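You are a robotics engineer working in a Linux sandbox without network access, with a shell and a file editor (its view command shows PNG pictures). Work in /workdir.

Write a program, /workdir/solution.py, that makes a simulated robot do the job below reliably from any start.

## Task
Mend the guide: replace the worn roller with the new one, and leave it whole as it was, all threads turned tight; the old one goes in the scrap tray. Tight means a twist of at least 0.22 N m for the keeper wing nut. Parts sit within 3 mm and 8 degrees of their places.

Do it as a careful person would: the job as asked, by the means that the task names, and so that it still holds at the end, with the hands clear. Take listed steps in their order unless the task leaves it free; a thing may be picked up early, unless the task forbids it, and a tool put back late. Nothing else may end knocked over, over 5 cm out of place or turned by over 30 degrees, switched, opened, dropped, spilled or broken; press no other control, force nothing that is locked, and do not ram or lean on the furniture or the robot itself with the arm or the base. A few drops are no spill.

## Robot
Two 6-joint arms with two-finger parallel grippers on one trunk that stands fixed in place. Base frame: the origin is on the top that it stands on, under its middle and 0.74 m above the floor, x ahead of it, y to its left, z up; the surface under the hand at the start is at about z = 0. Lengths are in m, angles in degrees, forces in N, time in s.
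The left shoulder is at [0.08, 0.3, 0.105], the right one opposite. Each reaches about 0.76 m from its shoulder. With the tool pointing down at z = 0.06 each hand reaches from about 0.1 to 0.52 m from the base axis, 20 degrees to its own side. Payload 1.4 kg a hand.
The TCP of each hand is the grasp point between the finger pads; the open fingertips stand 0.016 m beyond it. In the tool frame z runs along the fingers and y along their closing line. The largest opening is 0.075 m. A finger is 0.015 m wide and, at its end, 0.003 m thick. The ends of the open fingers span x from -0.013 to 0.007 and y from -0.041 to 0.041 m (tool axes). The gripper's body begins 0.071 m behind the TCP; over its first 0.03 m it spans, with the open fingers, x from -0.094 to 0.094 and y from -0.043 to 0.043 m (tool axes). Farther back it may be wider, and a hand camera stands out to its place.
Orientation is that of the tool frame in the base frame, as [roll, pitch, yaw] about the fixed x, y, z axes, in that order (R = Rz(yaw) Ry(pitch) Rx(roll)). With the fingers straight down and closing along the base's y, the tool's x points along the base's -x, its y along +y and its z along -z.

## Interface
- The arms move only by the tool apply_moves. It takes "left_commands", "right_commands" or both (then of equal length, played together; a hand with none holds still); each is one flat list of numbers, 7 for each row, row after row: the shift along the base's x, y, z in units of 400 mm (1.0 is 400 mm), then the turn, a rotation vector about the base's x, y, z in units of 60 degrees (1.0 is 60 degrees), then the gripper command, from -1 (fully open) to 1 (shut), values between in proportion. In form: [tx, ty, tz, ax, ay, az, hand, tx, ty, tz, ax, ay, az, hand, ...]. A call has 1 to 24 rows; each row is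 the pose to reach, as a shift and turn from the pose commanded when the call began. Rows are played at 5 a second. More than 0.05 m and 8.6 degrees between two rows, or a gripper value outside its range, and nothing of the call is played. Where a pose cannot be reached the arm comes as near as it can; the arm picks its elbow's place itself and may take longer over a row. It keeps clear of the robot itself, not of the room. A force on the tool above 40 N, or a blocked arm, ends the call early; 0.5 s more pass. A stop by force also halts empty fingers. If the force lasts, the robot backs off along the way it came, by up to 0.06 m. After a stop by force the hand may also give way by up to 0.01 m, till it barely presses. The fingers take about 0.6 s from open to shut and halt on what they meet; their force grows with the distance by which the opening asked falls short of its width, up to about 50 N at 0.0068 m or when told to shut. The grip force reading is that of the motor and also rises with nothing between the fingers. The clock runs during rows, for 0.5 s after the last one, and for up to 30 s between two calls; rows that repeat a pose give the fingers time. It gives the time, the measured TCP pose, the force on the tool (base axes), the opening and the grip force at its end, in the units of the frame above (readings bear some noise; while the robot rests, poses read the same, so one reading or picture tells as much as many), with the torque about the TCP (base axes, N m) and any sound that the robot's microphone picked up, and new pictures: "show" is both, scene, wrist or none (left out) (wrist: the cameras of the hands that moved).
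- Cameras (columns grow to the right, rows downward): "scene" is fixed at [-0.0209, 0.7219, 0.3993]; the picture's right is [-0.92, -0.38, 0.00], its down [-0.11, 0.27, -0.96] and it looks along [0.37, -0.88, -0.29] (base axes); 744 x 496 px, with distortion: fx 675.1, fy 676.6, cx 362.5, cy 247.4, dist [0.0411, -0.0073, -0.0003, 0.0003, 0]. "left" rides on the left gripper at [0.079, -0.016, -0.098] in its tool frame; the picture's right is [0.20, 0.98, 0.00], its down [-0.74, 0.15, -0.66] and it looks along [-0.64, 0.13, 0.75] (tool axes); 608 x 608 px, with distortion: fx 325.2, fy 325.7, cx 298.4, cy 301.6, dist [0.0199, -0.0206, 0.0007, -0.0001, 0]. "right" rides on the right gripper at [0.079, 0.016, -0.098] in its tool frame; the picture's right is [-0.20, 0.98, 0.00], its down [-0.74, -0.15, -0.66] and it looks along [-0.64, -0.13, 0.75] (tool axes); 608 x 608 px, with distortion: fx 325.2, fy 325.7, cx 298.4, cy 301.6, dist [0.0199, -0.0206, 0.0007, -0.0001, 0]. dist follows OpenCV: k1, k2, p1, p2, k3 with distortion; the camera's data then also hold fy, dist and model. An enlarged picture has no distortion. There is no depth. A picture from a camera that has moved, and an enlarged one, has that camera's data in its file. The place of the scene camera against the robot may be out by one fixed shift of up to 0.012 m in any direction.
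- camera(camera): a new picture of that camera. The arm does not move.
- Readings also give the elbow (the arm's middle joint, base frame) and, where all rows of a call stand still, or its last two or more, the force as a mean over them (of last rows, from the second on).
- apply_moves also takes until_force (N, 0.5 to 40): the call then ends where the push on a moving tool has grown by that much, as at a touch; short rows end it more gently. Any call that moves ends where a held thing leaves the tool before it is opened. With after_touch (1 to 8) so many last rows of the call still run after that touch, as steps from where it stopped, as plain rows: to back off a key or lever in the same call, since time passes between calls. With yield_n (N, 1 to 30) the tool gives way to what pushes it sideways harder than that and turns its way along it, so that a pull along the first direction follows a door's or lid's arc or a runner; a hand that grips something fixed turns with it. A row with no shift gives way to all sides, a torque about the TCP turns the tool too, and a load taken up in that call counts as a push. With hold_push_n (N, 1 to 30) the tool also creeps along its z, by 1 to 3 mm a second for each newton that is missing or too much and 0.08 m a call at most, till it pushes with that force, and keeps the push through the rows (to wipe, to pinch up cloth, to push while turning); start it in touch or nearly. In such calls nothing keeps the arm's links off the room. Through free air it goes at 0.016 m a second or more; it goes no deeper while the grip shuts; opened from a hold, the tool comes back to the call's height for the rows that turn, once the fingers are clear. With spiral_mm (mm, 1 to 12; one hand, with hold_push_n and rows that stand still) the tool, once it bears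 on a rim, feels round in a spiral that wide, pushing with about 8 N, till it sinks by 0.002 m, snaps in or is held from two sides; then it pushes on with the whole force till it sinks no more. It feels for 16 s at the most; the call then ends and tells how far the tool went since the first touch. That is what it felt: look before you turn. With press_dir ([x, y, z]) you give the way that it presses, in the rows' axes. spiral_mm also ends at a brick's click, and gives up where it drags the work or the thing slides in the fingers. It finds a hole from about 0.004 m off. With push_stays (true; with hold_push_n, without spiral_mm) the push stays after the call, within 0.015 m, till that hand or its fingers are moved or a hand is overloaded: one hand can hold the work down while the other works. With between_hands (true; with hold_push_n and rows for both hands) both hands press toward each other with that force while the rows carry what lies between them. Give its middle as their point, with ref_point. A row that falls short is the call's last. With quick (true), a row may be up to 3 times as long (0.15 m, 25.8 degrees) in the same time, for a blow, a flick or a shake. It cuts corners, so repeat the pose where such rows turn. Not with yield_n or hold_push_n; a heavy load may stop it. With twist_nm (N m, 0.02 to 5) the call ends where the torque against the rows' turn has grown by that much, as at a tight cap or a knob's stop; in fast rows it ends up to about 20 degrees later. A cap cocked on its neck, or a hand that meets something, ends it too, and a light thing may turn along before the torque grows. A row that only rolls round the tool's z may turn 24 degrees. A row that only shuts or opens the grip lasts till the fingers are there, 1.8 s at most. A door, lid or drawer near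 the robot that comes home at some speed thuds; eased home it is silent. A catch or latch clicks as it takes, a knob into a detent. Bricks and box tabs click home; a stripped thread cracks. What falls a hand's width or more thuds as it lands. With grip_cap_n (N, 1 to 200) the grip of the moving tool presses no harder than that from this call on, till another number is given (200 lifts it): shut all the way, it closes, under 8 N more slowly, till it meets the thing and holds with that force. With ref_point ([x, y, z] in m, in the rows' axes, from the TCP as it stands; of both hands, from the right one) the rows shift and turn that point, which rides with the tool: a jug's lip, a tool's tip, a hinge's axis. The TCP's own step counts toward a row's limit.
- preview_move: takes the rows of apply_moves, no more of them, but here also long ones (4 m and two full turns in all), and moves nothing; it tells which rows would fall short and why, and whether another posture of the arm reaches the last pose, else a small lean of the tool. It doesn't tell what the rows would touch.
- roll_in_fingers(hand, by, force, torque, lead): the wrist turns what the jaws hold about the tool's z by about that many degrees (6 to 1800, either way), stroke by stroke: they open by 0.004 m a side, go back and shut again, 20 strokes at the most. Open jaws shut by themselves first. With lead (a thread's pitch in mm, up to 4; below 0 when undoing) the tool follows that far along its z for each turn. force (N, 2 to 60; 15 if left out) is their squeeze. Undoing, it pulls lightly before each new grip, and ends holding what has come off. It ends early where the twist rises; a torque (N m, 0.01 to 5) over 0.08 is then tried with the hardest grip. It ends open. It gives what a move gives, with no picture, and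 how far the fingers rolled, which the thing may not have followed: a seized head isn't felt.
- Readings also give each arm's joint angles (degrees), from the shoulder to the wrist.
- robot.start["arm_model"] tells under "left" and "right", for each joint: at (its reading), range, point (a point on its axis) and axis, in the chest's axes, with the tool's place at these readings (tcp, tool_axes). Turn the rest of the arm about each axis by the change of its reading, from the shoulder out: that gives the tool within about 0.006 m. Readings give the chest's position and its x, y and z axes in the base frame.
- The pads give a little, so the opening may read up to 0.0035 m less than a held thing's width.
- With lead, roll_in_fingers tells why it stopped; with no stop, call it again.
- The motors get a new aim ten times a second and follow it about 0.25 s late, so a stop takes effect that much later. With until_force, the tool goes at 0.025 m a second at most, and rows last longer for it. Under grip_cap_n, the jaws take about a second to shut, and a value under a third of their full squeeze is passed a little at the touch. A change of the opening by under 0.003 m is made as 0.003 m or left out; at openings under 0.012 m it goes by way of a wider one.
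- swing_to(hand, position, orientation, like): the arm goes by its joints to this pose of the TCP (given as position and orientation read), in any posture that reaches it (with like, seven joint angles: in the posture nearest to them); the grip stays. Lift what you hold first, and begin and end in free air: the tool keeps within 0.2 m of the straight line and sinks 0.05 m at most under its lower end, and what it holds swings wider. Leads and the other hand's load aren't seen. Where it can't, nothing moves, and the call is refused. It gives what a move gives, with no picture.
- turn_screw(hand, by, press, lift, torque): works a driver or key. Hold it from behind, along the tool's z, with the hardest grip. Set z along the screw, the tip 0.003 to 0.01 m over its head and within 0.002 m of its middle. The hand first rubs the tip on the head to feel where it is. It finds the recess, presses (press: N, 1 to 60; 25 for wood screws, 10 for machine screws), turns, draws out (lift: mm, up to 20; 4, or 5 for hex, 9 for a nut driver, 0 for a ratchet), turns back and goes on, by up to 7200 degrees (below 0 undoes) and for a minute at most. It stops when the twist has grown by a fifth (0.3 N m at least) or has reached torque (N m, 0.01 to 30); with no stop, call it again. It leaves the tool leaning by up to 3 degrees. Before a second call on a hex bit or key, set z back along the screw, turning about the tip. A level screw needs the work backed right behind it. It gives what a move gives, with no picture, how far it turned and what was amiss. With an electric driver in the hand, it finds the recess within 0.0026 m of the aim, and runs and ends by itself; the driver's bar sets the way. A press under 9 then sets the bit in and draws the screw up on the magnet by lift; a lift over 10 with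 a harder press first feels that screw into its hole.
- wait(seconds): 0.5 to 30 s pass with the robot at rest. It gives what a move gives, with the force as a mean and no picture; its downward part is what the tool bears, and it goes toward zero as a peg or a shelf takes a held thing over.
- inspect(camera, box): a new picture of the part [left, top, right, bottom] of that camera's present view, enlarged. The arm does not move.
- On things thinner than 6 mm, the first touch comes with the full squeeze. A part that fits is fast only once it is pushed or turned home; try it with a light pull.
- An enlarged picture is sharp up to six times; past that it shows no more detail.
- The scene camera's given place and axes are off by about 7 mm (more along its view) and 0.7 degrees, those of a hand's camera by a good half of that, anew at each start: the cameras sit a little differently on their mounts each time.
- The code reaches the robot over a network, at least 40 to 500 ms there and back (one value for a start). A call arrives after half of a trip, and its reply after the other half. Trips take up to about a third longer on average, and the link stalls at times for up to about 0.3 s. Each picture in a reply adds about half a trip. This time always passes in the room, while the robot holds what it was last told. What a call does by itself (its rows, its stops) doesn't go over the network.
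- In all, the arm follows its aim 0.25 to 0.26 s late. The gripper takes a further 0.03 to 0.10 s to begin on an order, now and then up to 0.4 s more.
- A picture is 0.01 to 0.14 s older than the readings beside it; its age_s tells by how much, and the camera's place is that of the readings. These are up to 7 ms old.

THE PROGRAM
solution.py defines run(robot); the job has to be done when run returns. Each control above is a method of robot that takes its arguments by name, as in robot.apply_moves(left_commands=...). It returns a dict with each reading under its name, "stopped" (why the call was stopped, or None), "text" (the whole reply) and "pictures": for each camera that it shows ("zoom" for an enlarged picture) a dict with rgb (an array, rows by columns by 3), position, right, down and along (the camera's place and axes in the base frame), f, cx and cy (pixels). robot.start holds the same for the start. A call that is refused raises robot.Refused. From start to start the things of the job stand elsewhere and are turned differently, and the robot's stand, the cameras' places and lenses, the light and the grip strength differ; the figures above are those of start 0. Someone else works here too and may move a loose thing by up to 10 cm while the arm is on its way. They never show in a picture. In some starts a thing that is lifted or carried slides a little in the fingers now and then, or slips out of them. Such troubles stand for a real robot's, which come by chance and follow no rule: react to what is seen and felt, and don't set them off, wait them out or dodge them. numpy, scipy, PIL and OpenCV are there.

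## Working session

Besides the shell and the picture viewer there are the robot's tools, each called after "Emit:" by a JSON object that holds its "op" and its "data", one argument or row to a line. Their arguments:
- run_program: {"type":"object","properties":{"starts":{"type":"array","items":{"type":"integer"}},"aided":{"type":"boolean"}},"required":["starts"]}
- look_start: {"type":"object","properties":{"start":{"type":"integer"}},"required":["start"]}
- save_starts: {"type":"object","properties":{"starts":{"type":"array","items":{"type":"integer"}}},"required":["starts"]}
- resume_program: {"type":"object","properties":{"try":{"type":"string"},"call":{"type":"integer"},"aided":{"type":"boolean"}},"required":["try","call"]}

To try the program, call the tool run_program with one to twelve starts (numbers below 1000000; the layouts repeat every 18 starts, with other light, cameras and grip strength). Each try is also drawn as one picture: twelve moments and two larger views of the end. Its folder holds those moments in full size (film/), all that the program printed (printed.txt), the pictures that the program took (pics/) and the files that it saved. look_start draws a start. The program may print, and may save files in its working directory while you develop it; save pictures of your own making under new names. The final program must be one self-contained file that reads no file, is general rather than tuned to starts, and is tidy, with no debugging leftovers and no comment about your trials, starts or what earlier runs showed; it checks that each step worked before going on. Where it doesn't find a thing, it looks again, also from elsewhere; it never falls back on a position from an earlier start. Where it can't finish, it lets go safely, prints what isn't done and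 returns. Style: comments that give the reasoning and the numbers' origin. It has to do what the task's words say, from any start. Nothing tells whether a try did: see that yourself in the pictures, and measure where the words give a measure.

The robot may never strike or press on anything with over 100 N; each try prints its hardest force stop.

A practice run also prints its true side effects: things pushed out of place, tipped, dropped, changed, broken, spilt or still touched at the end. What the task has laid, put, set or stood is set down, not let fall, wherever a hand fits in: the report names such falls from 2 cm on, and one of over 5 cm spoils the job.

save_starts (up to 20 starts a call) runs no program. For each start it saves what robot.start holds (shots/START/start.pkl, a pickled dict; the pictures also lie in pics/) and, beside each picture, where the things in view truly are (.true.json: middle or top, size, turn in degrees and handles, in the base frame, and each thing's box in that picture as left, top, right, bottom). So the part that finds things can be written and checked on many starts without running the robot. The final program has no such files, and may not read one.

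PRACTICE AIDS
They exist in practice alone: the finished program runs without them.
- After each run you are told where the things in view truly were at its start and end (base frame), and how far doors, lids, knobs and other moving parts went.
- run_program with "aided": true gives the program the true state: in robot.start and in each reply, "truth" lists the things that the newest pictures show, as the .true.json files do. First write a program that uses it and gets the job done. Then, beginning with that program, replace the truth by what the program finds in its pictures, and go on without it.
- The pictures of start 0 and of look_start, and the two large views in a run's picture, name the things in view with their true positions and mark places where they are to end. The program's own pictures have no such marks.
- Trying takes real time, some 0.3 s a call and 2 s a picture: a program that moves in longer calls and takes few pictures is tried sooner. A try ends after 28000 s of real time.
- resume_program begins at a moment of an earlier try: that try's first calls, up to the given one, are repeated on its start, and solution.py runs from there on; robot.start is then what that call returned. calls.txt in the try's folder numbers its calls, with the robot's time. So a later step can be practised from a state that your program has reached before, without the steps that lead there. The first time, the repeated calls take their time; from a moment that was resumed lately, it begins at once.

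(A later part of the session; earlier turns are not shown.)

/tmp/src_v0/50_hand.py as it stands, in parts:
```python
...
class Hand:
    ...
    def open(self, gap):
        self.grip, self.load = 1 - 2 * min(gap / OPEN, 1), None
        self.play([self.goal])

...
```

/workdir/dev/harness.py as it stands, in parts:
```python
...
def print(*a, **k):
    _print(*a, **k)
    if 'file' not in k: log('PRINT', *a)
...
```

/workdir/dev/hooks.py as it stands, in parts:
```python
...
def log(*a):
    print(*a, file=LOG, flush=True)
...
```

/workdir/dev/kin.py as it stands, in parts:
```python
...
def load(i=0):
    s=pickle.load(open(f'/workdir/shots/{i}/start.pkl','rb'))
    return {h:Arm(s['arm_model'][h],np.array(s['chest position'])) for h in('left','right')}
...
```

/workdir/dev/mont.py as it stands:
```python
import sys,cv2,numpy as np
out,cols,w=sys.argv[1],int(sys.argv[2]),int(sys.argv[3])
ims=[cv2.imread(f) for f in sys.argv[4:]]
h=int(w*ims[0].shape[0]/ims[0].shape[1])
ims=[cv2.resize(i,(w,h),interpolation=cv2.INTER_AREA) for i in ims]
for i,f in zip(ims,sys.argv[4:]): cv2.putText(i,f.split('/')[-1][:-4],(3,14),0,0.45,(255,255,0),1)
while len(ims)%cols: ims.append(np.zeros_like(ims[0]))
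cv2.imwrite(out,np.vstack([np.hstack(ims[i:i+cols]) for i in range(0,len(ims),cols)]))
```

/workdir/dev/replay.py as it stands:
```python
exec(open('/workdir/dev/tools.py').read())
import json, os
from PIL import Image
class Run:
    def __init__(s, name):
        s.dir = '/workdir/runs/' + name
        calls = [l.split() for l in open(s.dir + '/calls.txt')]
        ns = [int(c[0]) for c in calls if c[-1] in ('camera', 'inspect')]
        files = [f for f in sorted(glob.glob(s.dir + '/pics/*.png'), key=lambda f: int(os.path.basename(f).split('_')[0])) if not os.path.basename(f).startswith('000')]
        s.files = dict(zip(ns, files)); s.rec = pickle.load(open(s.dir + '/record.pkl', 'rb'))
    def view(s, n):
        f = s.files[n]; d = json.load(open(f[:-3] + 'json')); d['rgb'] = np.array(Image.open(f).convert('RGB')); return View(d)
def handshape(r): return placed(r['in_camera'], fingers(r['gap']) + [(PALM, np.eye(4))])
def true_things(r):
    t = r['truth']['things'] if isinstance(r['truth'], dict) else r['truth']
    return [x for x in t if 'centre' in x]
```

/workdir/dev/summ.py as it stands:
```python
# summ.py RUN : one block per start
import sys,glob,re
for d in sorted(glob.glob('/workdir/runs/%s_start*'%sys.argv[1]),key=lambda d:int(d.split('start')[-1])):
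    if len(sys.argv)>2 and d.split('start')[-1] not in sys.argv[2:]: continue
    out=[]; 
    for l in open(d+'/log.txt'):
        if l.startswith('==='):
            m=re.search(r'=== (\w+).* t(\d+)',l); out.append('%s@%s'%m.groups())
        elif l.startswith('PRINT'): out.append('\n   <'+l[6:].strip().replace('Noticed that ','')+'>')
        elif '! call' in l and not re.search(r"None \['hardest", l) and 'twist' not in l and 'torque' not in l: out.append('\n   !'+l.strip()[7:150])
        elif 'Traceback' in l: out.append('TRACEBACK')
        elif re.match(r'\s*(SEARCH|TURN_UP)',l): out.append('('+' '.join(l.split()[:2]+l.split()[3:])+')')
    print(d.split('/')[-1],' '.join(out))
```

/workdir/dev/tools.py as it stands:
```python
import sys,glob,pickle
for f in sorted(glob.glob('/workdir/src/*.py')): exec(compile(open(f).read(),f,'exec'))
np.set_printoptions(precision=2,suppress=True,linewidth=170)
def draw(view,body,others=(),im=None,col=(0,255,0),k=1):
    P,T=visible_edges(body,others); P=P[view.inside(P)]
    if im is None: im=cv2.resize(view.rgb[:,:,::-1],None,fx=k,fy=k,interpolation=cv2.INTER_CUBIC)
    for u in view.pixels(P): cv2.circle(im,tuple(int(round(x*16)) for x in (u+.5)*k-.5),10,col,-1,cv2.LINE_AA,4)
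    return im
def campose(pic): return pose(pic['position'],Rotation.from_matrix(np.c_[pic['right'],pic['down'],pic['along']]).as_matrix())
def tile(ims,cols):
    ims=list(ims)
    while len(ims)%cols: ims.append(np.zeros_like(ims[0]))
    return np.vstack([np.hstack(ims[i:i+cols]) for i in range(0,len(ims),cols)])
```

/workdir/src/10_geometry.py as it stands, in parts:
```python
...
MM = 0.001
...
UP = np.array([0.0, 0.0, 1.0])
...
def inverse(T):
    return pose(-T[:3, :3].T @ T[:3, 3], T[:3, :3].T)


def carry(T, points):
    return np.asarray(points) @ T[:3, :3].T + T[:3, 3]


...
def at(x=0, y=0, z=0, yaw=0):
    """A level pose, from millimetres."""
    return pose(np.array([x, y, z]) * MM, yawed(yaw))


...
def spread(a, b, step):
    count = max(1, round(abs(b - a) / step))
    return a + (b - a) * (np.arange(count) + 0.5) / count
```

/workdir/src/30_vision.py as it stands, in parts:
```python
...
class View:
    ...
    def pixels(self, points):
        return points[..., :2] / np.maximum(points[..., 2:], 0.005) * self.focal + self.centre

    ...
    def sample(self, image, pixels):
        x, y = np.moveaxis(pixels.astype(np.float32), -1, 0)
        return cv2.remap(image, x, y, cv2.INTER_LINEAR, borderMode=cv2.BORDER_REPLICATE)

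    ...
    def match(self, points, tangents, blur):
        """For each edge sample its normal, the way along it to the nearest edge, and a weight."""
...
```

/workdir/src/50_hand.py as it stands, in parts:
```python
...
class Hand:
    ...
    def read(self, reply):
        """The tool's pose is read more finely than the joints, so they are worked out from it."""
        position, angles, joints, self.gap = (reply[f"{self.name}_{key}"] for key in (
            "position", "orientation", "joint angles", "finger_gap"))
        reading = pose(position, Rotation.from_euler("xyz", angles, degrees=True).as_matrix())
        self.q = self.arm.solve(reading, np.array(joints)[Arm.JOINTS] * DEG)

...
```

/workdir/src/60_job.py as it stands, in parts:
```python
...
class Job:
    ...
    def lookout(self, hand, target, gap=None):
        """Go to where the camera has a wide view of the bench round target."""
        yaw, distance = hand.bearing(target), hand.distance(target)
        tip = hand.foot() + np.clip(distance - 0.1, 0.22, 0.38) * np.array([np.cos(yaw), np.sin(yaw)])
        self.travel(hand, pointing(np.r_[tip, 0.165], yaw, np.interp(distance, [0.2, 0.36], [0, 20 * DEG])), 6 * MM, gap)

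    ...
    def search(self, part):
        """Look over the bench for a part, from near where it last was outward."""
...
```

```bash
cd /workdir && python3 - <<'EOF'
import pickle,json,glob
R=pickle.load(open('runs/015_start14/record.pkl','rb'))
t=R[-1]['truth']; print(type(t), t.keys() if isinstance(t,dict) else '')
for x in (t['things'] if isinstance(t,dict) else t):
    if 'nut' in x['name'] or 'centre' not in x: print(x)
EOF
cat runs/015_start14/printed.txt; ls runs/015_start14/film; for s in 0 13; do grep -E "twist_nm|fit nut" runs/012_start$s/log.txt | tail -5 | cut -c1-200| sed 's/true mid.*err/err/'; done; grep -E "twist_nm|^ *wait|fit nut" runs/012_start4/log.txt | tail -28 | cut -c1-170 | sed 's/true mid.*err/err/;s/moved.*\] (/(/'
```

```text
<class 'list'> 
{'name': 'keeper wing nut', 'centre': [0.34, 0.119, 0.111], 'size': [0.04, 0.019, 0.022], 'yaw': -61.0, 'tilt': 0, 'foot_top_z': [0.1, 0.122]}
{'name': 'keeper wing nut', 'centre': [0.34, 0.031, 0.111], 'size': [0.04, 0.019, 0.022], 'yaw': -110.0, 'tilt': 0, 'foot_top_z': [0.1, 0.122]}
{'name': 'guide scrap', 'top': [0.4, -0.16, 0.014], 'size': [0.164, 0.104], 'yaw': -90.0}
Noticed that the wing nut slipped out of the fingers.
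00_0s.png
01_43s.png
02_95s.png
03_153s.png
04_217s.png
05_311s.png
06_493s.png
07_689s.png
08_899s.png
09_1059s.png
10_1244s.png
11_1391s.png
fit nut #191 0.73 n196 moved [-0.2 -0.2 0.0 | 0.1 0.5 -2.6] (-0.2 43.8 101.3 yaw -122.9 tilt 0.5) err [-0.1 -0.2 -0.7]
fit nut #195 0.73 n196 moved [0.1 -0.1 -0.1 | 0.1 0.5 -2.7] (0.1 43.9 100.6 yaw -123.0 tilt 0.5) err [0.2 -0.2 -0.4]
turn rows 46 yaw -123.7 lag [-1.1 1.1 -0.5 | -0.7 0.6 2.1] #197 t 467 F [-0.7, 1.5, -0.3] M [0.05, 0.24, 0.03] gap 17.5 gf 50 {'twist_nm': 0.3}
fit nut #200 0.75 n195 moved [-0.3 -0.2 0.1 | 0.1 0.4 -1.6] (-0.3 43.8 100.1 yaw -125.2 tilt 0.5) err [-0.3 -0.2 0.1]
turn rows 46 yaw -74.4 lag [0.0 0.0 0.0 | 0.0 0.0 0.0] #202 t 484 F [-0.1, 0.1, -0.1] M [0.11, 0.03, -0.1] gap 16.5 gf 50 {'twist_nm': 0.3}
fit nut #185 0.82 n193 moved [-1.4 -1.0 0.1 | -0.0 0.0 -4.3] (-1.4 -45.0 102.5 yaw -117.6 tilt 0.0) err [-1.4 -1.0 0.5]
fit nut #189 0.81 n192 moved [-1.4 -0.6 -0.1 | -0.1 0.1 -4.6] (-1.4 -44.6 101.9 yaw -120.0 tilt 0.1) err [-1.4 -0.6 -0.1]
fit nut #193 0.82 n187 moved [-1.7 -1.1 0.1 | 0.0 0.0 -8.6] (-1.7 -45.1 101.4 yaw -122.0 tilt 0.0) err [-1.7 -1.1 0.4]
fit nut #198 0.83 n179 moved [-1.5 -0.5 -0.1 | -0.1 0.1 -12.2] (-1.5 -44.5 100.7 yaw -125.5 tilt 0.1) err [-1.5 -0.5 0.7]
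turn rows 44 yaw -68.3 lag [0.0 0.0 0.0 | 0.0 0.0 0.0] #201 t 485 F [0.2, -0.7, 0.5] M [0.17, 0.1, 0.0] gap 16.4 gf 60 {'twist_nm': 0.3}
fit nut #22 0.83 n189 (0.2 44.3 100.8 yaw 38.1 tilt 0.0) err [0.1 0.3 0.8]
fit nut #27 0.84 n195 (-0.4 44.1 100.5 yaw -28.5 tilt 0.1) err [-0.3 0.1 0.5]
turn rows 24 yaw -79.0 lag [0.0 0.0 0.0 | 0.0 0.0 0.0] #28 t 81 F [0.4, -0.3, 0.1] M [0.02, -0.11, -0.09] gap 17.4 gf 59 {'twist_nm': 0.1}
wait [0.02, -0.08, -0.13]
fit nut #32 0.81 n193 (-0.2 44.4 100.3 yaw -81.3 tilt 0.1) err [-0.1 0.4 0.3]
turn rows 25 yaw -83.0 lag [0.0 0.0 0.0 | 0.0 0.0 0.0] #33 t 91 F [0.7, -0.1, -0.5] M [0.04, 0.06, -0.1] gap 17.4 gf 59 {'twist_nm': 0.15}
wait [0.0, 0.07, -0.09]
fit nut #37 0.83 n194 (-0.1 44.4 100.4 yaw -86.2 tilt 0.1) err [-0.1 0.4 0.4]
turn rows 25 yaw -87.3 lag [0.0 0.0 0.0 | 0.0 0.0 0.0] #38 t 101 F [0.2, 0.6, 0.1] M [-0.01, -0.06, -0.09] gap 17.4 gf 59 {'twist_nm': 0.22}
wait [0.03, -0.04, -0.06]
fit nut #42 0.83 n193 (-0.1 44.4 100.4 yaw -90.8 tilt 0.1) err [-0.1 0.4 0.4]
turn rows 23 yaw -90.8 lag [0.0 0.0 0.0 | 0.0 0.0 0.0] #43 t 111 F [0.1, 0.0, 0.4] M [-0.04, -0.07, -0.15] gap 17.4 gf 59 {'twist_nm': 0.3}
wait [0.0, -0.03, -0.12]
fit nut #47 0.84 n194 (-0.1 44.5 100.4 yaw -93.5 tilt 0.0) err [-0.1 0.5 0.4]
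turn rows 22 yaw -120.2 lag [0.0 0.0 0.0 | 0.0 0.0 0.0] #48 t 125 F [1.0, -0.8, 0.2] M [0.12, 0.39, 0.06] gap 16.3 gf 59 {'twist_nm': 0.4}
wait [0.12, 0.21, 0.01]
fit nut #52 0.82 n196 (-0.1 43.8 100.1 yaw -97.6 tilt 0.4) err [-0.0 -0.2 0.1]
turn rows 20 yaw -126.8 lag [0.0 0.0 0.0 | 0.0 0.0 0.0] #54 t 146 F [0.8, -1.1, 0.1] M [0.2, 0.25, 0.06] gap 16.3 gf 59 {'twist_nm': 0.6}
wait [0.18, 0.25, 0.06]
fit nut #58 0.81 n196 (-0.1 43.8 100.1 yaw -104.1 tilt 0.4) err [-0.0 -0.2 0.1]
turn rows 26 yaw 19.2 lag [-1.4 -1.7 0.1 | -0.6 1.0 9.3] #60 t 163 F [-1.7, -1.2, 1.8] M [-0.28, -0.55, 1.46] gap 17.4 gf 59 {'twist_nm': 0.8}
wait [-0.19, -0.5, 1.33]
fit nut #64 0.78 n188 (-0.1 43.9 100.3 yaw 49.1 tilt 0.3) err [-1.1 -0.1 0.3]
turn rows 26 yaw 25.4 lag [0.0 0.0 0.0 | 0.0 0.0 0.0] #66 t 180 F [-0.8, 1.5, 1.5] M [-0.26, -0.2, 0.27] gap 16.5 gf 59 {'twist_nm': 1.1}
wait [-0.01, -0.14, 0.23]
fit nut #70 0.78 n195 (-0.1 43.8 100.3 yaw 48.7 tilt 0.3) err [-1.1 -0.2 0.3]
turn rows 26 yaw 7.9 lag [-1.5 -0.3 0.5 | -0.6 1.5 9.3] #73 t 201 F [-1.2, 1.0, 1.5] M [-0.48, -0.28, 1.39] gap 18.9 gf 59 {'twist_nm': 1.5}
fit nut #76 0.79 n186 (-0.2 44.0 100.2 yaw 41.7 tilt 0.2) err [-0.3 0.0 0.2]
```

```bash
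cd /workdir && ls runs/015_start14/o46[27]_* runs/015_start14/o472_*; python3 dev/mont.py /tmp/m.png 3 500 runs/015_start14/o462_nut* $(ls runs/015_start14/o467_nut* | tail -1) runs/015_start14/o472_nut* runs/015_start14/o462_guide* runs/015_start14/o467_guide* runs/015_start14/o472_guide*
```

```text
runs/015_start14/o462_guide_178.jpg
runs/015_start14/o462_nut_179.jpg
runs/015_start14/o467_guide_180.jpg
runs/015_start14/o467_nut_181.jpg
runs/015_start14/o467_nut_182.jpg
runs/015_start14/o472_guide_183.jpg
runs/015_start14/o472_nut_184.jpg
```

View /tmp/m.png

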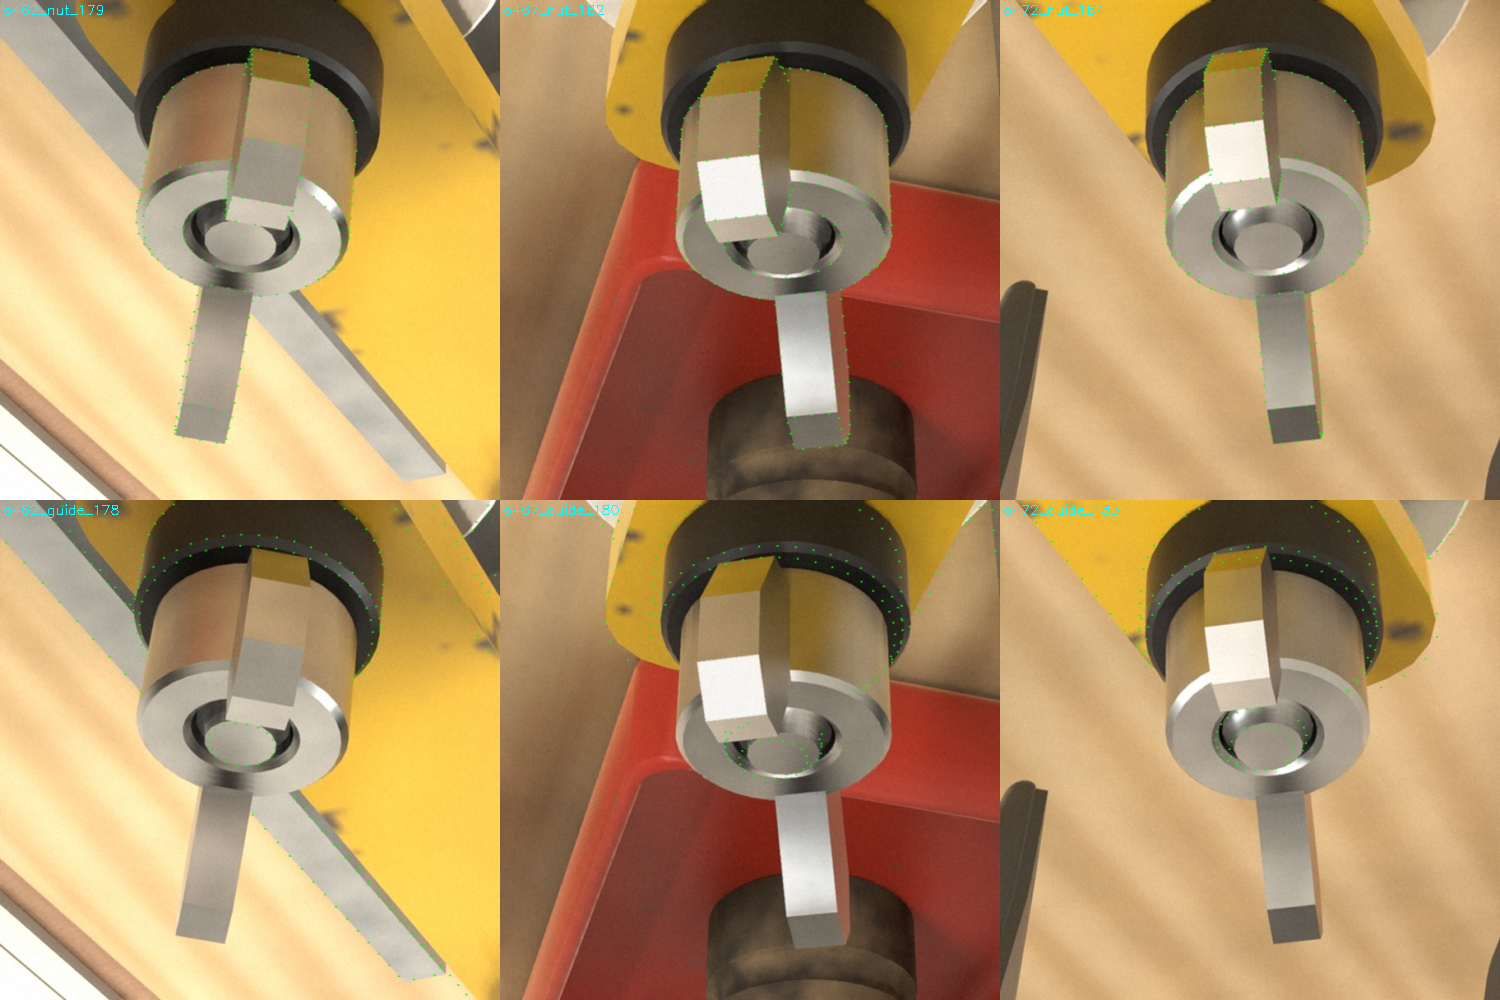

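```bash
cd /workdir
f() { grep -v "so far: 1'\]$" $1 | sed 's/true mid.*err/err/' ; }
f runs/015_start9/log.txt | awk '/SEARCH #232/{p=1} /SEARCH #263/{p=0} p' | grep -v "fit roller.* 0\.[0-5]" | cut -c1-420 | head -50; echo; f runs/015_start0/log.txt | grep -B7 -A5 "call 514" | cut -c1-420
```

```text
SEARCH #232 t539 new roller
  WITHDRAW #232 t539
    settle tip [-2.5 275.3 169.8] miss [2.3 -0.2 2.3 | -0.0 -0.6 -0.1] #233 t 544 F [-0.8, 0.2, -0.6] M [-0.03, -0.01, -0.03] gap 40.6 gf 0 sag [-0.  -0.1 -0.3 -0.2 -0.  -0.1]
  WAKE #233 t544 right
    wake tip [8.0 -315.2 164.3] miss [0.0 -0.1 -0.7 | 0.1 0.2 -0.1] #234 t 549 F [0.0, 0.5, -0.2] M [0.0, 0.01, -0.05] gap 75.0 gf 0
    fingers True [-0.5 1.5 0.8 | 0.1 -0.2 0.1]
  settle tip [-112.6 -118.5 163.9] miss [-0.5 -0.1 -1.1 | -0.1 -0.0 0.0] #236 t 554 F [-0.7, -0.9, -0.3] M [0.02, 0.0, 0.0] gap 75.0 gf 0 sag [0. 0. 0. 0. 0. 0.]
  fit guide #237 0.56 v1.0 moved [-10.5 27.7 15.6 | 2.5 -0.6 2.5]
  settle tip [-102.1 -45.1 163.5] miss [-0.1 0.3 -1.5 | -0.1 0.0 -0.0] #238 t 559 F [-0.3, 0.9, -0.5] M [-0.02, 0.0, 0.0] gap 75.0 gf 0 sag [-0.   0.  -0.1  0.  -0.  -0. ]
  fit guide #239 0.59 v1.0 moved [3.2 2.4 -1.6 | 0.8 -0.0 0.5]
  settle tip [-72.7 -223.2 165.6] miss [0.2 -0.1 0.6 | 0.0 -0.1 0.0] #240 t 565 F [0.4, -0.6, -0.4] M [0.0, -0.04, -0.02] gap 75.0 gf 0 sag [-0.  -0.  -0.1  0.1 -0.  -0. ]
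  SPOT #240 t565 right new roller [-30.0 -200.0]
    fit guide #241 0.58 v0.8 moved [-0.3 -3.2 -3.0 | -0.4 0.3 0.0]
    fit roller #241 0.66 v0.5 moved [0.3 4.8 1.6 | -0.9 -1.8 2.6] (7.3 -68.6 98.7 yaw 58.8 tilt 92.0) err [-11.5 -13.2 46.0]
  -> False
  settle tip [-47.3 -285.4 164.9] miss [-0.1 -0.8 -0.1 | -0.2 0.0 -0.1] #242 t 572 F [0.8, -0.3, -0.7] M [0.02, 0.01, 0.0] gap 75.0 gf 0 sag [-0.   0.  -0.1  0.1 -0.  -0. ]
  SPOT #242 t572 right new roller [30.0 -270.0]
    fit guide #243 0.68 v0.2 moved [-1.3 -3.0 -0.9 | -0.0 -0.2 0.2]
  -> False
  settle tip [-48.3 -153.2 164.9] miss [-0.5 -0.3 -0.1 | -0.0 -0.1 0.1] #244 t 580 F [0.9, 0.8, 1.0] M [0.0, 0.04, -0.03] gap 75.0 gf 0 sag [-0.   0.  -0.1  0.1 -0.1 -0. ]
  SPOT #244 t580 right new roller [30.0 -90.0]
    fit guide #245 0.60 v0.9 moved [0.5 1.1 -0.1 | -0.2 0.0 0.1]
    fit roller #245 0.65 v0.4 moved [0.3 2.0 -1.4 | -0.6 2.7 -3.2] (0.3 46.0 28.6 yaw -3.2 tilt 2.8) err [1.3 2.2 -1.4]
  -> False
  settle tip [-97.4 -177.2 165.4] miss [0.3 0.5 0.4 | 2.2 -2.6 0.1] #246 t 587 F [-0.1, -0.9, -0.9] M [0.01, 0.01, -0.02] gap 75.0 gf 0 sag [-0.1  0.  -0.1  0.1 -0.1 -0. ]
  SPOT #246 t587 right new roller [-200.0 -270.0]
    fit guide #247 0.65 v0.6 moved [-1.8 -1.6 0.9 | 0.4 0.2 0.1]
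  -> False
  settle tip [-206.2 -111.4 164.7] miss [-0.5 0.4 -0.3 | 0.0 0.0 -0.0] #248 t 594 F [0.0, 0.6, -1.7] M [0.0, -0.01, 0.0] gap 75.0 gf 0 sag [-0.1  0.1 -0.1  0.  -0.1 -0. ]
  SPOT #248 t594 right new roller [-200.0 -90.0]
    fit guide #249 0.61 v0.6 moved [-1.4 -1.0 0.9 | 0.7 0.2 -0.2]
    fit roller #249 0.64 v0.4 moved [-10.1 4.8 -8.1 | 10.0 10.3 -12.2] (33.4 -89.4 37.0 yaw 22.0 tilt 76.4) err [25.7 -25.4 -9.9]
  -> False
  settle tip [-58.6 -411.2 165.2] miss [0.2 0.3 0.2 | 0.0 -0.2 0.4] #251 t 604 F [-0.5, 0.7, 0.1] M [-0.02, -0.02, 0.02] gap 75.0 gf 0 sag [-0.1  0.1 -0.1  0.1 -0.1 -0.1]
  SPOT #251 t604 right new roller [30.0 -450.0]
    fit guide #252 0.00 v0.0 moved [0.0 0.0 -0.0 | 0.0 -0.0 -0.0]
  -> False
  WITHDRAW #252 t604
    settle tip [18.7 -318.3 165.3] miss [0.1 -0.6 -1.1 | -0.0 0.1 -0.2] #253 t 612 F [-0.3, 0.5, 0.3] M [-0.01, 0.01, 0.0] gap 75.0 gf 0 sag [-0.1  0.1 -0.1  0.1 -0.1  0. ]
  settle tip [-55.2 140.1 165.6] miss [1.3 -0.2 0.6 | -0.2 -0.1 -0.0] #254 t 616 F [-1.0, -0.1, -1.4] M [-0.01, 0.01, 0.01] gap 74.6 gf 0 sag [-0.  -0.1 -0.2 -0.2 -0.  -0.1]
  SPOT #254 t616 left new roller [30.0 90.0]
    fit guide #255 0.73 v1.0 moved [0.0 0.2 -0.4 | 0.2 -0.1 -0.2]
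    fit roller #255 0.61 v0.5 moved [-11.2 -9.1 -8.7 | -17.4 11.5 7.2] (26.6 90.2 36.4 yaw 153.3 tilt 69.2) err [17.5 27.7 -7.8]
  -> False
  WITHDRAW #255 t616
    settle tip [-3.8 274.9 168.8] miss [1.3 -0.5 1.4 | -0.1 -0.4 -0.2] #256 t 624 F [-0.9, 0.5, -0.8] M [-0.01, 0.0, -0.02] gap 74.6 gf 0 sag [ 0.  -0.1 -0.1 -0.2  0.  -0.1]
   ! call 257 stopped in row 15 (right hand): the arm was blocked (forearm on something outside); the commanded pose is now the measured one ['the right forearm leant on something, up to 42 N', 'hardest press of base, trunk or arm so far: 41 N', 'stops so far: 1', 'stopped in row 15 (right hand): the arm was blocked (forearm on something outside); the commanded pose is now the measured one']
  settle tip [-156.3 -494.0 172.0] miss [8.9 28.3 7.0 | -1.0 -0.2 5.6] #257 t 627 F [-0.4, 1.2, -0.2] M [0.01, 0.01, 0.02] gap 75.0 gf 0 sag [-0.1  0.1 -0.2  0.1 -0.1 -0. ]
PRINT Noticed that the arm met something on its way.
RECOVER #257 t627

fit guide #508 0.49 v0.1 moved [-1.3 -0.8 -0.6 | 0.3 -0.3 -0.2]
fit nut #508 0.73 v1.0 moved [-1.3 -0.8 -0.1 | 0.3 0.2 -0.1] (-1.3 43.2 105.3 yaw -119.8 tilt 0.4) err [-1.3 -0.8 -0.7]
turn rows 9 yaw -119.6 lag [-2.1 -0.9 -0.1 | -0.7 -0.3 5.6] #509 t 1226 F [-1.9, 1.0, -0.8] M [0.04, 0.08, 0.05] gap 17.8 gf 14 
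settle tip [-0.6 43.3 108.0] miss [-0.6 -0.7 -1.2 | -0.1 0.2 0.2] #510 t 1232 F [-0.3, -0.4, -0.4] M [0.02, 0.0, 0.01] gap 62.4 gf 0 sag [-0.  -0.2 -0.2 -0.2 -0.  -1.1]
fit guide #512 0.54 v0.1 moved [-1.0 -0.1 -0.4 | 0.4 -0.3 -0.2]
fit nut #512 0.74 v1.0 moved [-0.3 -0.1 0.5 | -0.0 0.4 0.6] (-0.3 43.9 105.2 yaw -119.0 tilt 0.4) err [-0.2 -0.1 0.2]
turn rows 9 yaw -119.7 lag [-1.6 -0.1 -2.1 | -0.4 0.1 5.5] #513 t 1236 F [-2.2, 0.4, -3.5] M [0.01, 0.04, 0.06] gap 17.8 gf 14 
   ! call 514 None ["left hand out of reach, approached as far as the arm can: row 1 (row 1: the arm can't take that pose from this posture; short by 0.0 m and 3.0 degrees)"]
settle tip [-1.5 43.8 107.6] miss [-1.5 -0.2 -1.5 | 0.2 1.0 178.5] #514 t 1238 F [0.1, 0.3, -0.5] M [0.01, -0.02, 0.0] gap 62.0 gf 0 sag [-0.  -0.2 -0.2 -0.2  0.  -1.2]
PRINT Noticed that the arm met something on its way.
RECOVER #514 t1238
  recover rows 1 yaw -122.5 lag [3.3 -1.5 4.6 | -0.5 -0.6 -0.0] #515 t 1239 F [-1.6, 0.6, -0.9] M [-0.02, 0.01, 0.03] gap 74.9 gf 0 
  slide tip [7.2 40.1 138.9] miss [5.2 -2.0 4.7 | -0.2 -0.8 -0.5] #516 t 1241 F [-0.8, 1.0, -0.2] M [0.01, -0.07, 0.01] gap 74.9 gf 0
```

View /workdir/runs/015_start9/film.png

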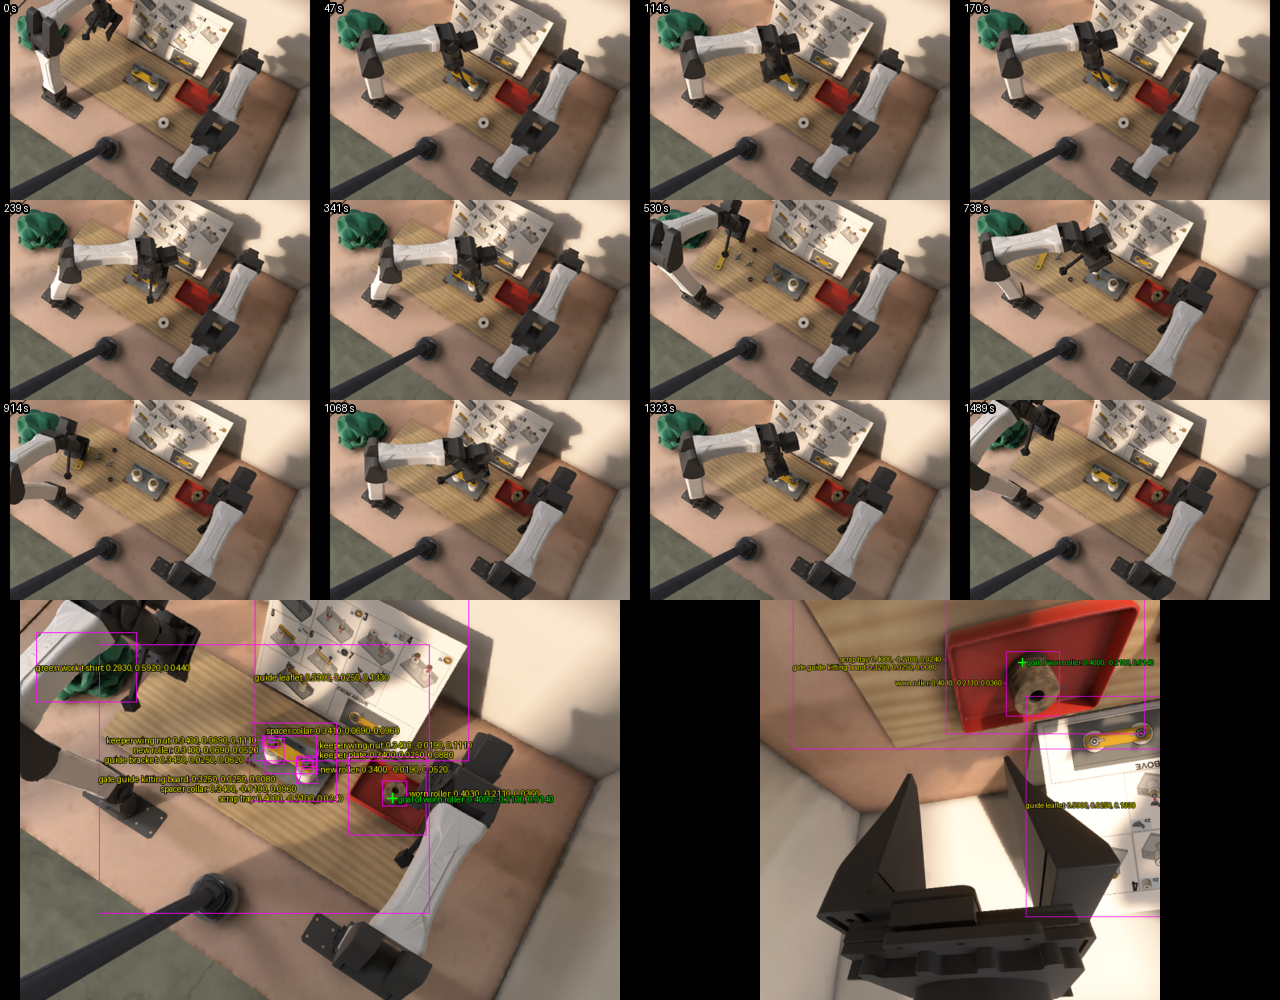

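```bash
cd /workdir && f() { grep -v "so far: 1'\]$" $1 | sed 's/true mid.*err/err/;s/moved.*\] (/(/' ; }
f runs/015_start9/log.txt | awk '/SEARCH #232/{p=1} /SEARCH #263/{p=0} p' | grep -E "SPOT|fit roller.*\((-1[0-9][0-9])" | cut -c1-150; f runs/015_start9/log.txt | grep -E "fit roller #2(60|61|62|63)" | cut -c1-150;  python3 - <<'EOF'
exec(open('/workdir/dev/replay.py').read())
R=Run('015_start9')
ims=[R.view(n).rgb[:,:,::-1] for n in (237,241,243,245,247,249)]
cv2.imwrite('/tmp/m.png',cv2.resize(tile(ims,3),None,fx=.75,fy=.75,interpolation=cv2.INTER_AREA))
EOF
```

```text
  SPOT #240 t565 right new roller [-30.0 -200.0]
    fit roller #241 0.80 v1.0 (-117.5 -171.4 8.2 yaw -2.2 tilt 1.2) err [3.2 0.3 -1.8]
  SPOT #242 t572 right new roller [30.0 -270.0]
  SPOT #244 t580 right new roller [30.0 -90.0]
  SPOT #246 t587 right new roller [-200.0 -270.0]
    fit roller #247 0.84 v1.0 (-118.0 -171.3 8.7 yaw 2.9 tilt 1.0) err [2.8 0.4 -1.3]
  SPOT #248 t594 right new roller [-200.0 -90.0]
    fit roller #249 0.80 v1.0 (-117.1 -171.1 8.1 yaw -1.6 tilt 1.2) err [3.4 0.7 -2.0]
    fit roller #249 0.38 v1.3 (-127.1 137.2 36.8 yaw 87.2 tilt 103.6) err [-148.5 94.1 -20.3]
    fit roller #249 0.25 v1.0 (-116.4 130.1 37.1 yaw 72.2 tilt 98.4) err [-137.1 92.7 -18.1]
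    fit roller #249 0.43 v0.7 (-185.5 117.6 21.7 yaw 85.0 tilt 85.4) err [-207.3 75.5 -28.5]
    fit roller #249 0.32 v1.0 (-128.8 113.0 37.8 yaw 88.9 tilt 103.1) err [-150.3 69.3 -19.2]
  SPOT #251 t604 right new roller [30.0 -450.0]
  SPOT #254 t616 left new roller [30.0 90.0]
  SPOT #261 t640 left new roller [-20.2 56.0]
    fit roller #262 0.83 v0.7 (-120.6 -175.5 9.1 yaw -0.0 tilt 0.9) err [0.5 -3.2 -0.9]
    fit roller #263 0.77 v0.7 (-120.8 -172.5 10.7 yaw 1.6 tilt 0.4) err [0.3 -0.6 0.7]
    fit roller #262 0.83 v0.7 (-120.6 -175.5 9.1 yaw -0.0 tilt 0.9) err [0.5 -3.2 -0.9]
    fit roller #262 0.64 v0.7 (52.7 -2.0 47.6 yaw 137.7 tilt 88.8) err [37.9 25.8 -4.0]
    fit roller #262 0.49 v0.5 (86.4 -21.8 31.1 yaw 142.7 tilt 90.9) err [73.0 4.7 -21.2]
    fit roller #262 0.70 v0.7 (-99.5 -168.8 32.6 yaw 100.7 tilt 87.8) err [-0.1 -0.9 1.4]
    fit roller #262 0.60 v0.4 (37.4 84.7 37.8 yaw 146.2 tilt 75.0) err [25.6 23.0 -8.6]
    fit roller #262 0.64 v0.6 (55.2 -7.3 46.8 yaw 131.8 tilt 87.9) err [38.8 22.1 -4.4]
    fit roller #262 0.40 v0.6 (116.9 -124.3 29.0 yaw 140.7 tilt 84.5) err [103.0 -97.2 -20.9]
    fit roller #262 0.56 v0.9 (14.7 36.3 95.8 yaw 137.7 tilt 89.8) err [-0.1 -24.0 43.9]
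    fit roller #262 0.76 v0.9 (-1.4 44.1 30.3 yaw -0.5 tilt 1.1) err [-0.9 0.2 0.3]
    fit roller #263 0.77 v0.7 (-120.8 -172.5 10.7 yaw 1.6 tilt 0.4) err [0.3 -0.6 0.7]
```

View /tmp/m.png

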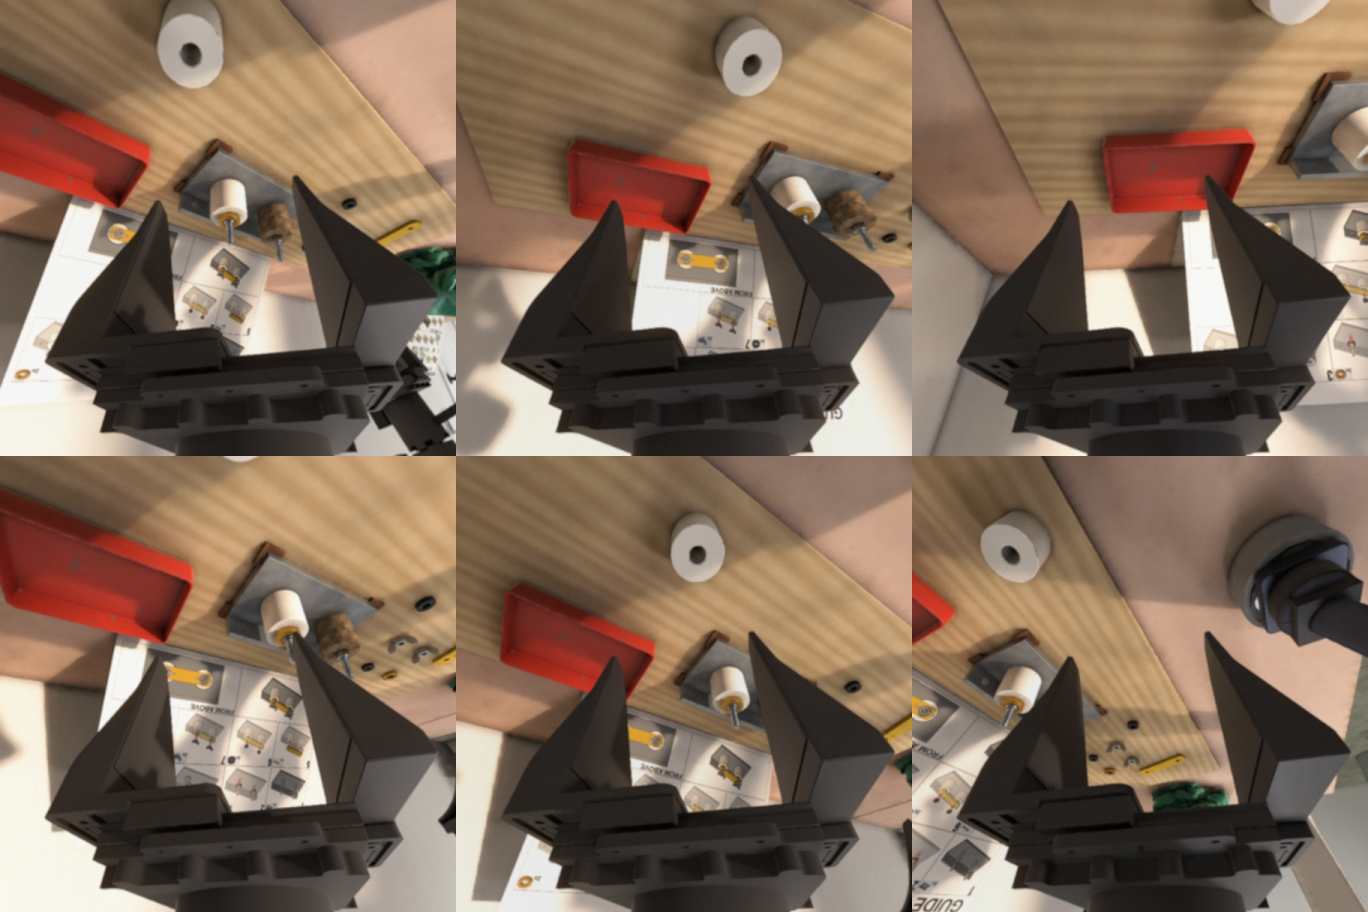

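```bash
cd /workdir && cat > /tmp/t4.py <<'EOF'
exec(open('/workdir/dev/replay.py').read())
import os
for d in sorted(glob.glob('/workdir/runs/015_*')):
    R=Run(os.path.basename(d)); out={}
    seen=set()
    for r in R.rec:
        if r['n'] in seen or r['n'] not in R.files or r['n']<5: continue
        items=[]
        if r['name']=='guide' and r['score']>.5 and r['n']<12:
            items=[('worn',r['place']@at(0,44,30)),('new',r['place']@at(0,-44,30))]
        elif r['name']=='roller' and r['score']>.68 and r['seen']>.7:
            T=true_things(r); b=[x for x in T if x['name']=='guide bracket']
            if not b: continue
            O=np.array([b[0]['centre'][0]-.005,b[0]['centre'][1],0]); mid=carry(r['place'],UP*.022)
            c=[x for x in T if 'roller' in x['name'] and np.linalg.norm(x['centre']-O-mid)<.008]
            if c: items=[(c[0]['name'].split()[0],r['place'])]
        if not items: continue
        seen.add(r['n']); v=R.view(r['n'])
        for name,P in items:
            x,y,_=carry(inverse(P),r['camera'][:3,3]); rad=.0231
            pts=[[0.9*rad*np.cos(a),0.9*rad*np.sin(a),z] for a in np.arctan2(y,x)+np.linspace(-.7,.7,7) for z in spread(0,.044,6*MM)]
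            px=v.pixels(carry(inverse(r['camera'])@P,pts)); c=v.sample(v.rgb,px[None])[0].astype(float)
            out.setdefault((name,r['hand'][0]+('s' if r['n']<12 else '')),[]).append(np.median((c[:,2]+1)/(c[:,0]+1)))
    print(d[-7:],'  '.join('%s-%s %.2f..%.2f'%(*k,min(v),max(v)) for k,v in sorted(out.items())))
EOF
python3 /tmp/t4.py; python3 - <<'EOF'
import glob,re,numpy as np
S=[]
for f in glob.glob('/workdir/runs/015_*/log.txt'):
    step=0
    for l in open(f):
        m=re.match(r'=== (\d+)',l)
        if m: step=int(m[1])
        m=re.search(r'fit guide #\d+ ([\d.]+) v([\d.]+)',l)
        if m and step: S.append((step,float(m[1]),float(m[2])))
S=np.array(S)
for k in range(1,15):
    s=S[S[:,0]==k,1]; print(k,len(s),np.percentile(s,[5,25,50,95]).round(2),'fail %.2f'%(s<.5).mean())
EOF
```

```text
_start0 new-l 0.77..0.79  new-ls 0.77..0.79  new-r 0.78..0.79  worn-ls 0.55..0.57  worn-r 0.60..0.65
_start1 new-l 0.86..0.86  new-ls 0.85..0.87  new-r 0.71..0.74  worn-ls 0.59..0.61  worn-r 0.53..0.56
start11 new-ls 0.87..0.90  new-r 0.73..0.74  worn-l 0.65..0.65  worn-ls 0.62..0.65  worn-r 0.58..0.64
start12 new-l 0.86..0.86  new-ls 0.84..0.87  new-r 0.69..0.69  worn-l 0.62..0.62  worn-ls 0.57..0.62  worn-r 0.52..0.60
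start13 new-l 0.88..0.91  new-ls 0.86..0.92  worn-l 0.64..0.65  worn-ls 0.61..0.66
start14 new-l 0.84..0.84  new-ls 0.83..0.83  new-r 0.68..0.69  worn-ls 0.54..0.56  worn-r 0.55..0.59
start17 new-l 0.74..0.77  new-ls 0.74..0.78  worn-l 0.54..0.56  worn-ls 0.52..0.55  worn-r 0.59..0.68
_start2 new-l 0.85..0.88  new-ls 0.78..0.80  new-r 0.71..0.79  worn-ls 0.56..0.64  worn-r 0.53..0.53
_start3 new-l 0.93..0.93  new-ls 0.87..0.94  new-r 0.79..0.82  worn-l 0.67..0.69  worn-ls 0.65..0.68
_start4 new-l 0.81..0.83  new-ls 0.80..0.84  new-r 0.72..0.73  worn-ls 0.56..0.60  worn-r 0.56..0.61
_start8 new-l 0.90..0.94  new-ls 0.85..0.89  new-r 0.74..0.75  worn-l 0.65..0.66  worn-ls 0.63..0.66  worn-r 0.58..0.67
_start9 new-l 0.78..0.94  new-ls 0.85..0.94  new-r 0.74..0.78  worn-ls 0.54..0.56
1 190 [0.63 0.72 0.76 0.86] fail 0.00
2 194 [0.3  0.65 0.75 0.88] fail 0.12
3 12 [0.54 0.55 0.6  0.63] fail 0.00
4 14 [0.45 0.48 0.52 0.61] fail 0.36
5 15 [0.52 0.6  0.62 0.67] fail 0.00
6 12 [0.42 0.44 0.49 0.54] fail 0.67
7 93 [0.   0.59 0.7  0.77] fail 0.11
8 38 [0.28 0.45 0.5  0.75] fail 0.50
9 29 [0.41 0.44 0.48 0.7 ] fail 0.62
10 24 [0.56 0.58 0.6  0.64] fail 0.00
11 29 [0.36 0.43 0.49 0.7 ] fail 0.52
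12 26 [0.36 0.42 0.48 0.62] fail 0.65
13 225 [0.29 0.39 0.48 0.68] fail 0.64
14 217 [0.29 0.39 0.52 0.65] fail 0.42
```

```bash
cd /workdir && sed -i 's/out.setdefault.*/out.setdefault((name,r["hand"][0]+("s" if r["n"]<12 else "")),[]).append(np.median(c[:,2]*((c[:,2]+1)\/(c[:,0]+1))**2))/; s/%s-%s %.2f..%.2f/%s-%s %.0f..%.0f/' /tmp/t4.py && python3 /tmp/t4.py; f() { grep -v "so far: 1'\]$" $1 | sed 's/true mid.*err/err/;s/moved.*\] (/(/' ; }; f runs/015_start17/log.txt | awk '/SEARCH #322/{p=1} /SEARCH #375/{p=0} p' | grep -E "SPOT|fit roller.*\((-1[0-9][0-9]) *.[0-9] -1" | cut -c1-150
```

```text
_start0 new-l 92..111  new-ls 70..82  new-r 70..73  worn-ls 11..18  worn-r 10..23
_start1 new-l 143..143  new-ls 104..119  new-r 54..80  worn-ls 16..22  worn-r 10..24
start11 new-ls 108..141  new-r 57..65  worn-l 29..29  worn-ls 17..31  worn-r 16..31
start12 new-l 125..141  new-ls 81..114  new-r 43..44  worn-l 21..27  worn-ls 11..24  worn-r 10..21
start13 new-l 103..140  new-ls 81..114  worn-l 18..24  worn-ls 12..22
start14 new-l 137..142  new-ls 99..109  new-r 56..68  worn-ls 11..18  worn-r 10..33
start17 new-l 62..94  new-ls 69..77  worn-l 13..19  worn-ls 9..17  worn-r 10..28
_start2 new-l 121..163  new-ls 106..112  new-r 55..123  worn-ls 13..26  worn-r 19..19
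_start3 new-l 152..152  new-ls 96..144  new-r 74..88  worn-l 27..40  worn-ls 19..31
_start4 new-l 96..124  new-ls 80..100  new-r 59..68  worn-ls 10..20  worn-r 9..22
_start8 new-l 145..200  new-ls 87..107  new-r 58..64  worn-l 27..31  worn-ls 15..27  worn-r 13..30
_start9 new-l 72..210  new-ls 139..208  new-r 44..56  worn-ls 19..22
  SPOT #330 t818 right new roller [-30.0 -200.0]
  SPOT #332 t825 right new roller [30.0 -270.0]
  SPOT #334 t832 right new roller [30.0 -90.0]
  SPOT #336 t839 right new roller [-200.0 -270.0]
  SPOT #339 t847 right new roller [-200.0 -90.0]
  SPOT #342 t856 right new roller [30.0 -450.0]
  SPOT #345 t868 left new roller [30.0 90.0]
  SPOT #348 t879 right new roller [-200.0 -450.0]
  SPOT #351 t891 left new roller [-200.0 90.0]
  SPOT #353 t899 left new roller [30.0 270.0]
  SPOT #355 t906 left new roller [-200.0 270.0]
  SPOT #357 t913 left new roller [30.0 450.0]
  SPOT #359 t920 left new roller [-200.0 450.0]
  SPOT #364 t936 right new roller [-30.0 -200.0]
  SPOT #366 t943 right new roller [30.0 -270.0]
  SPOT #368 t950 right new roller [30.0 -90.0]
  SPOT #370 t958 right new roller [-200.0 -270.0]
    fit roller #371 0.67 v1.0 (-190.4 -175.1 1.4 yaw -2.0 tilt 15.0) err [-4.5 7.3 -6.3]
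    fit roller #372 0.39 v1.0 (-190.5 -176.0 2.8 yaw -2.5 tilt 14.1) err [-4.6 6.7 -4.8]
  SPOT #373 t965 right new roller [-200.0 -90.0]
```

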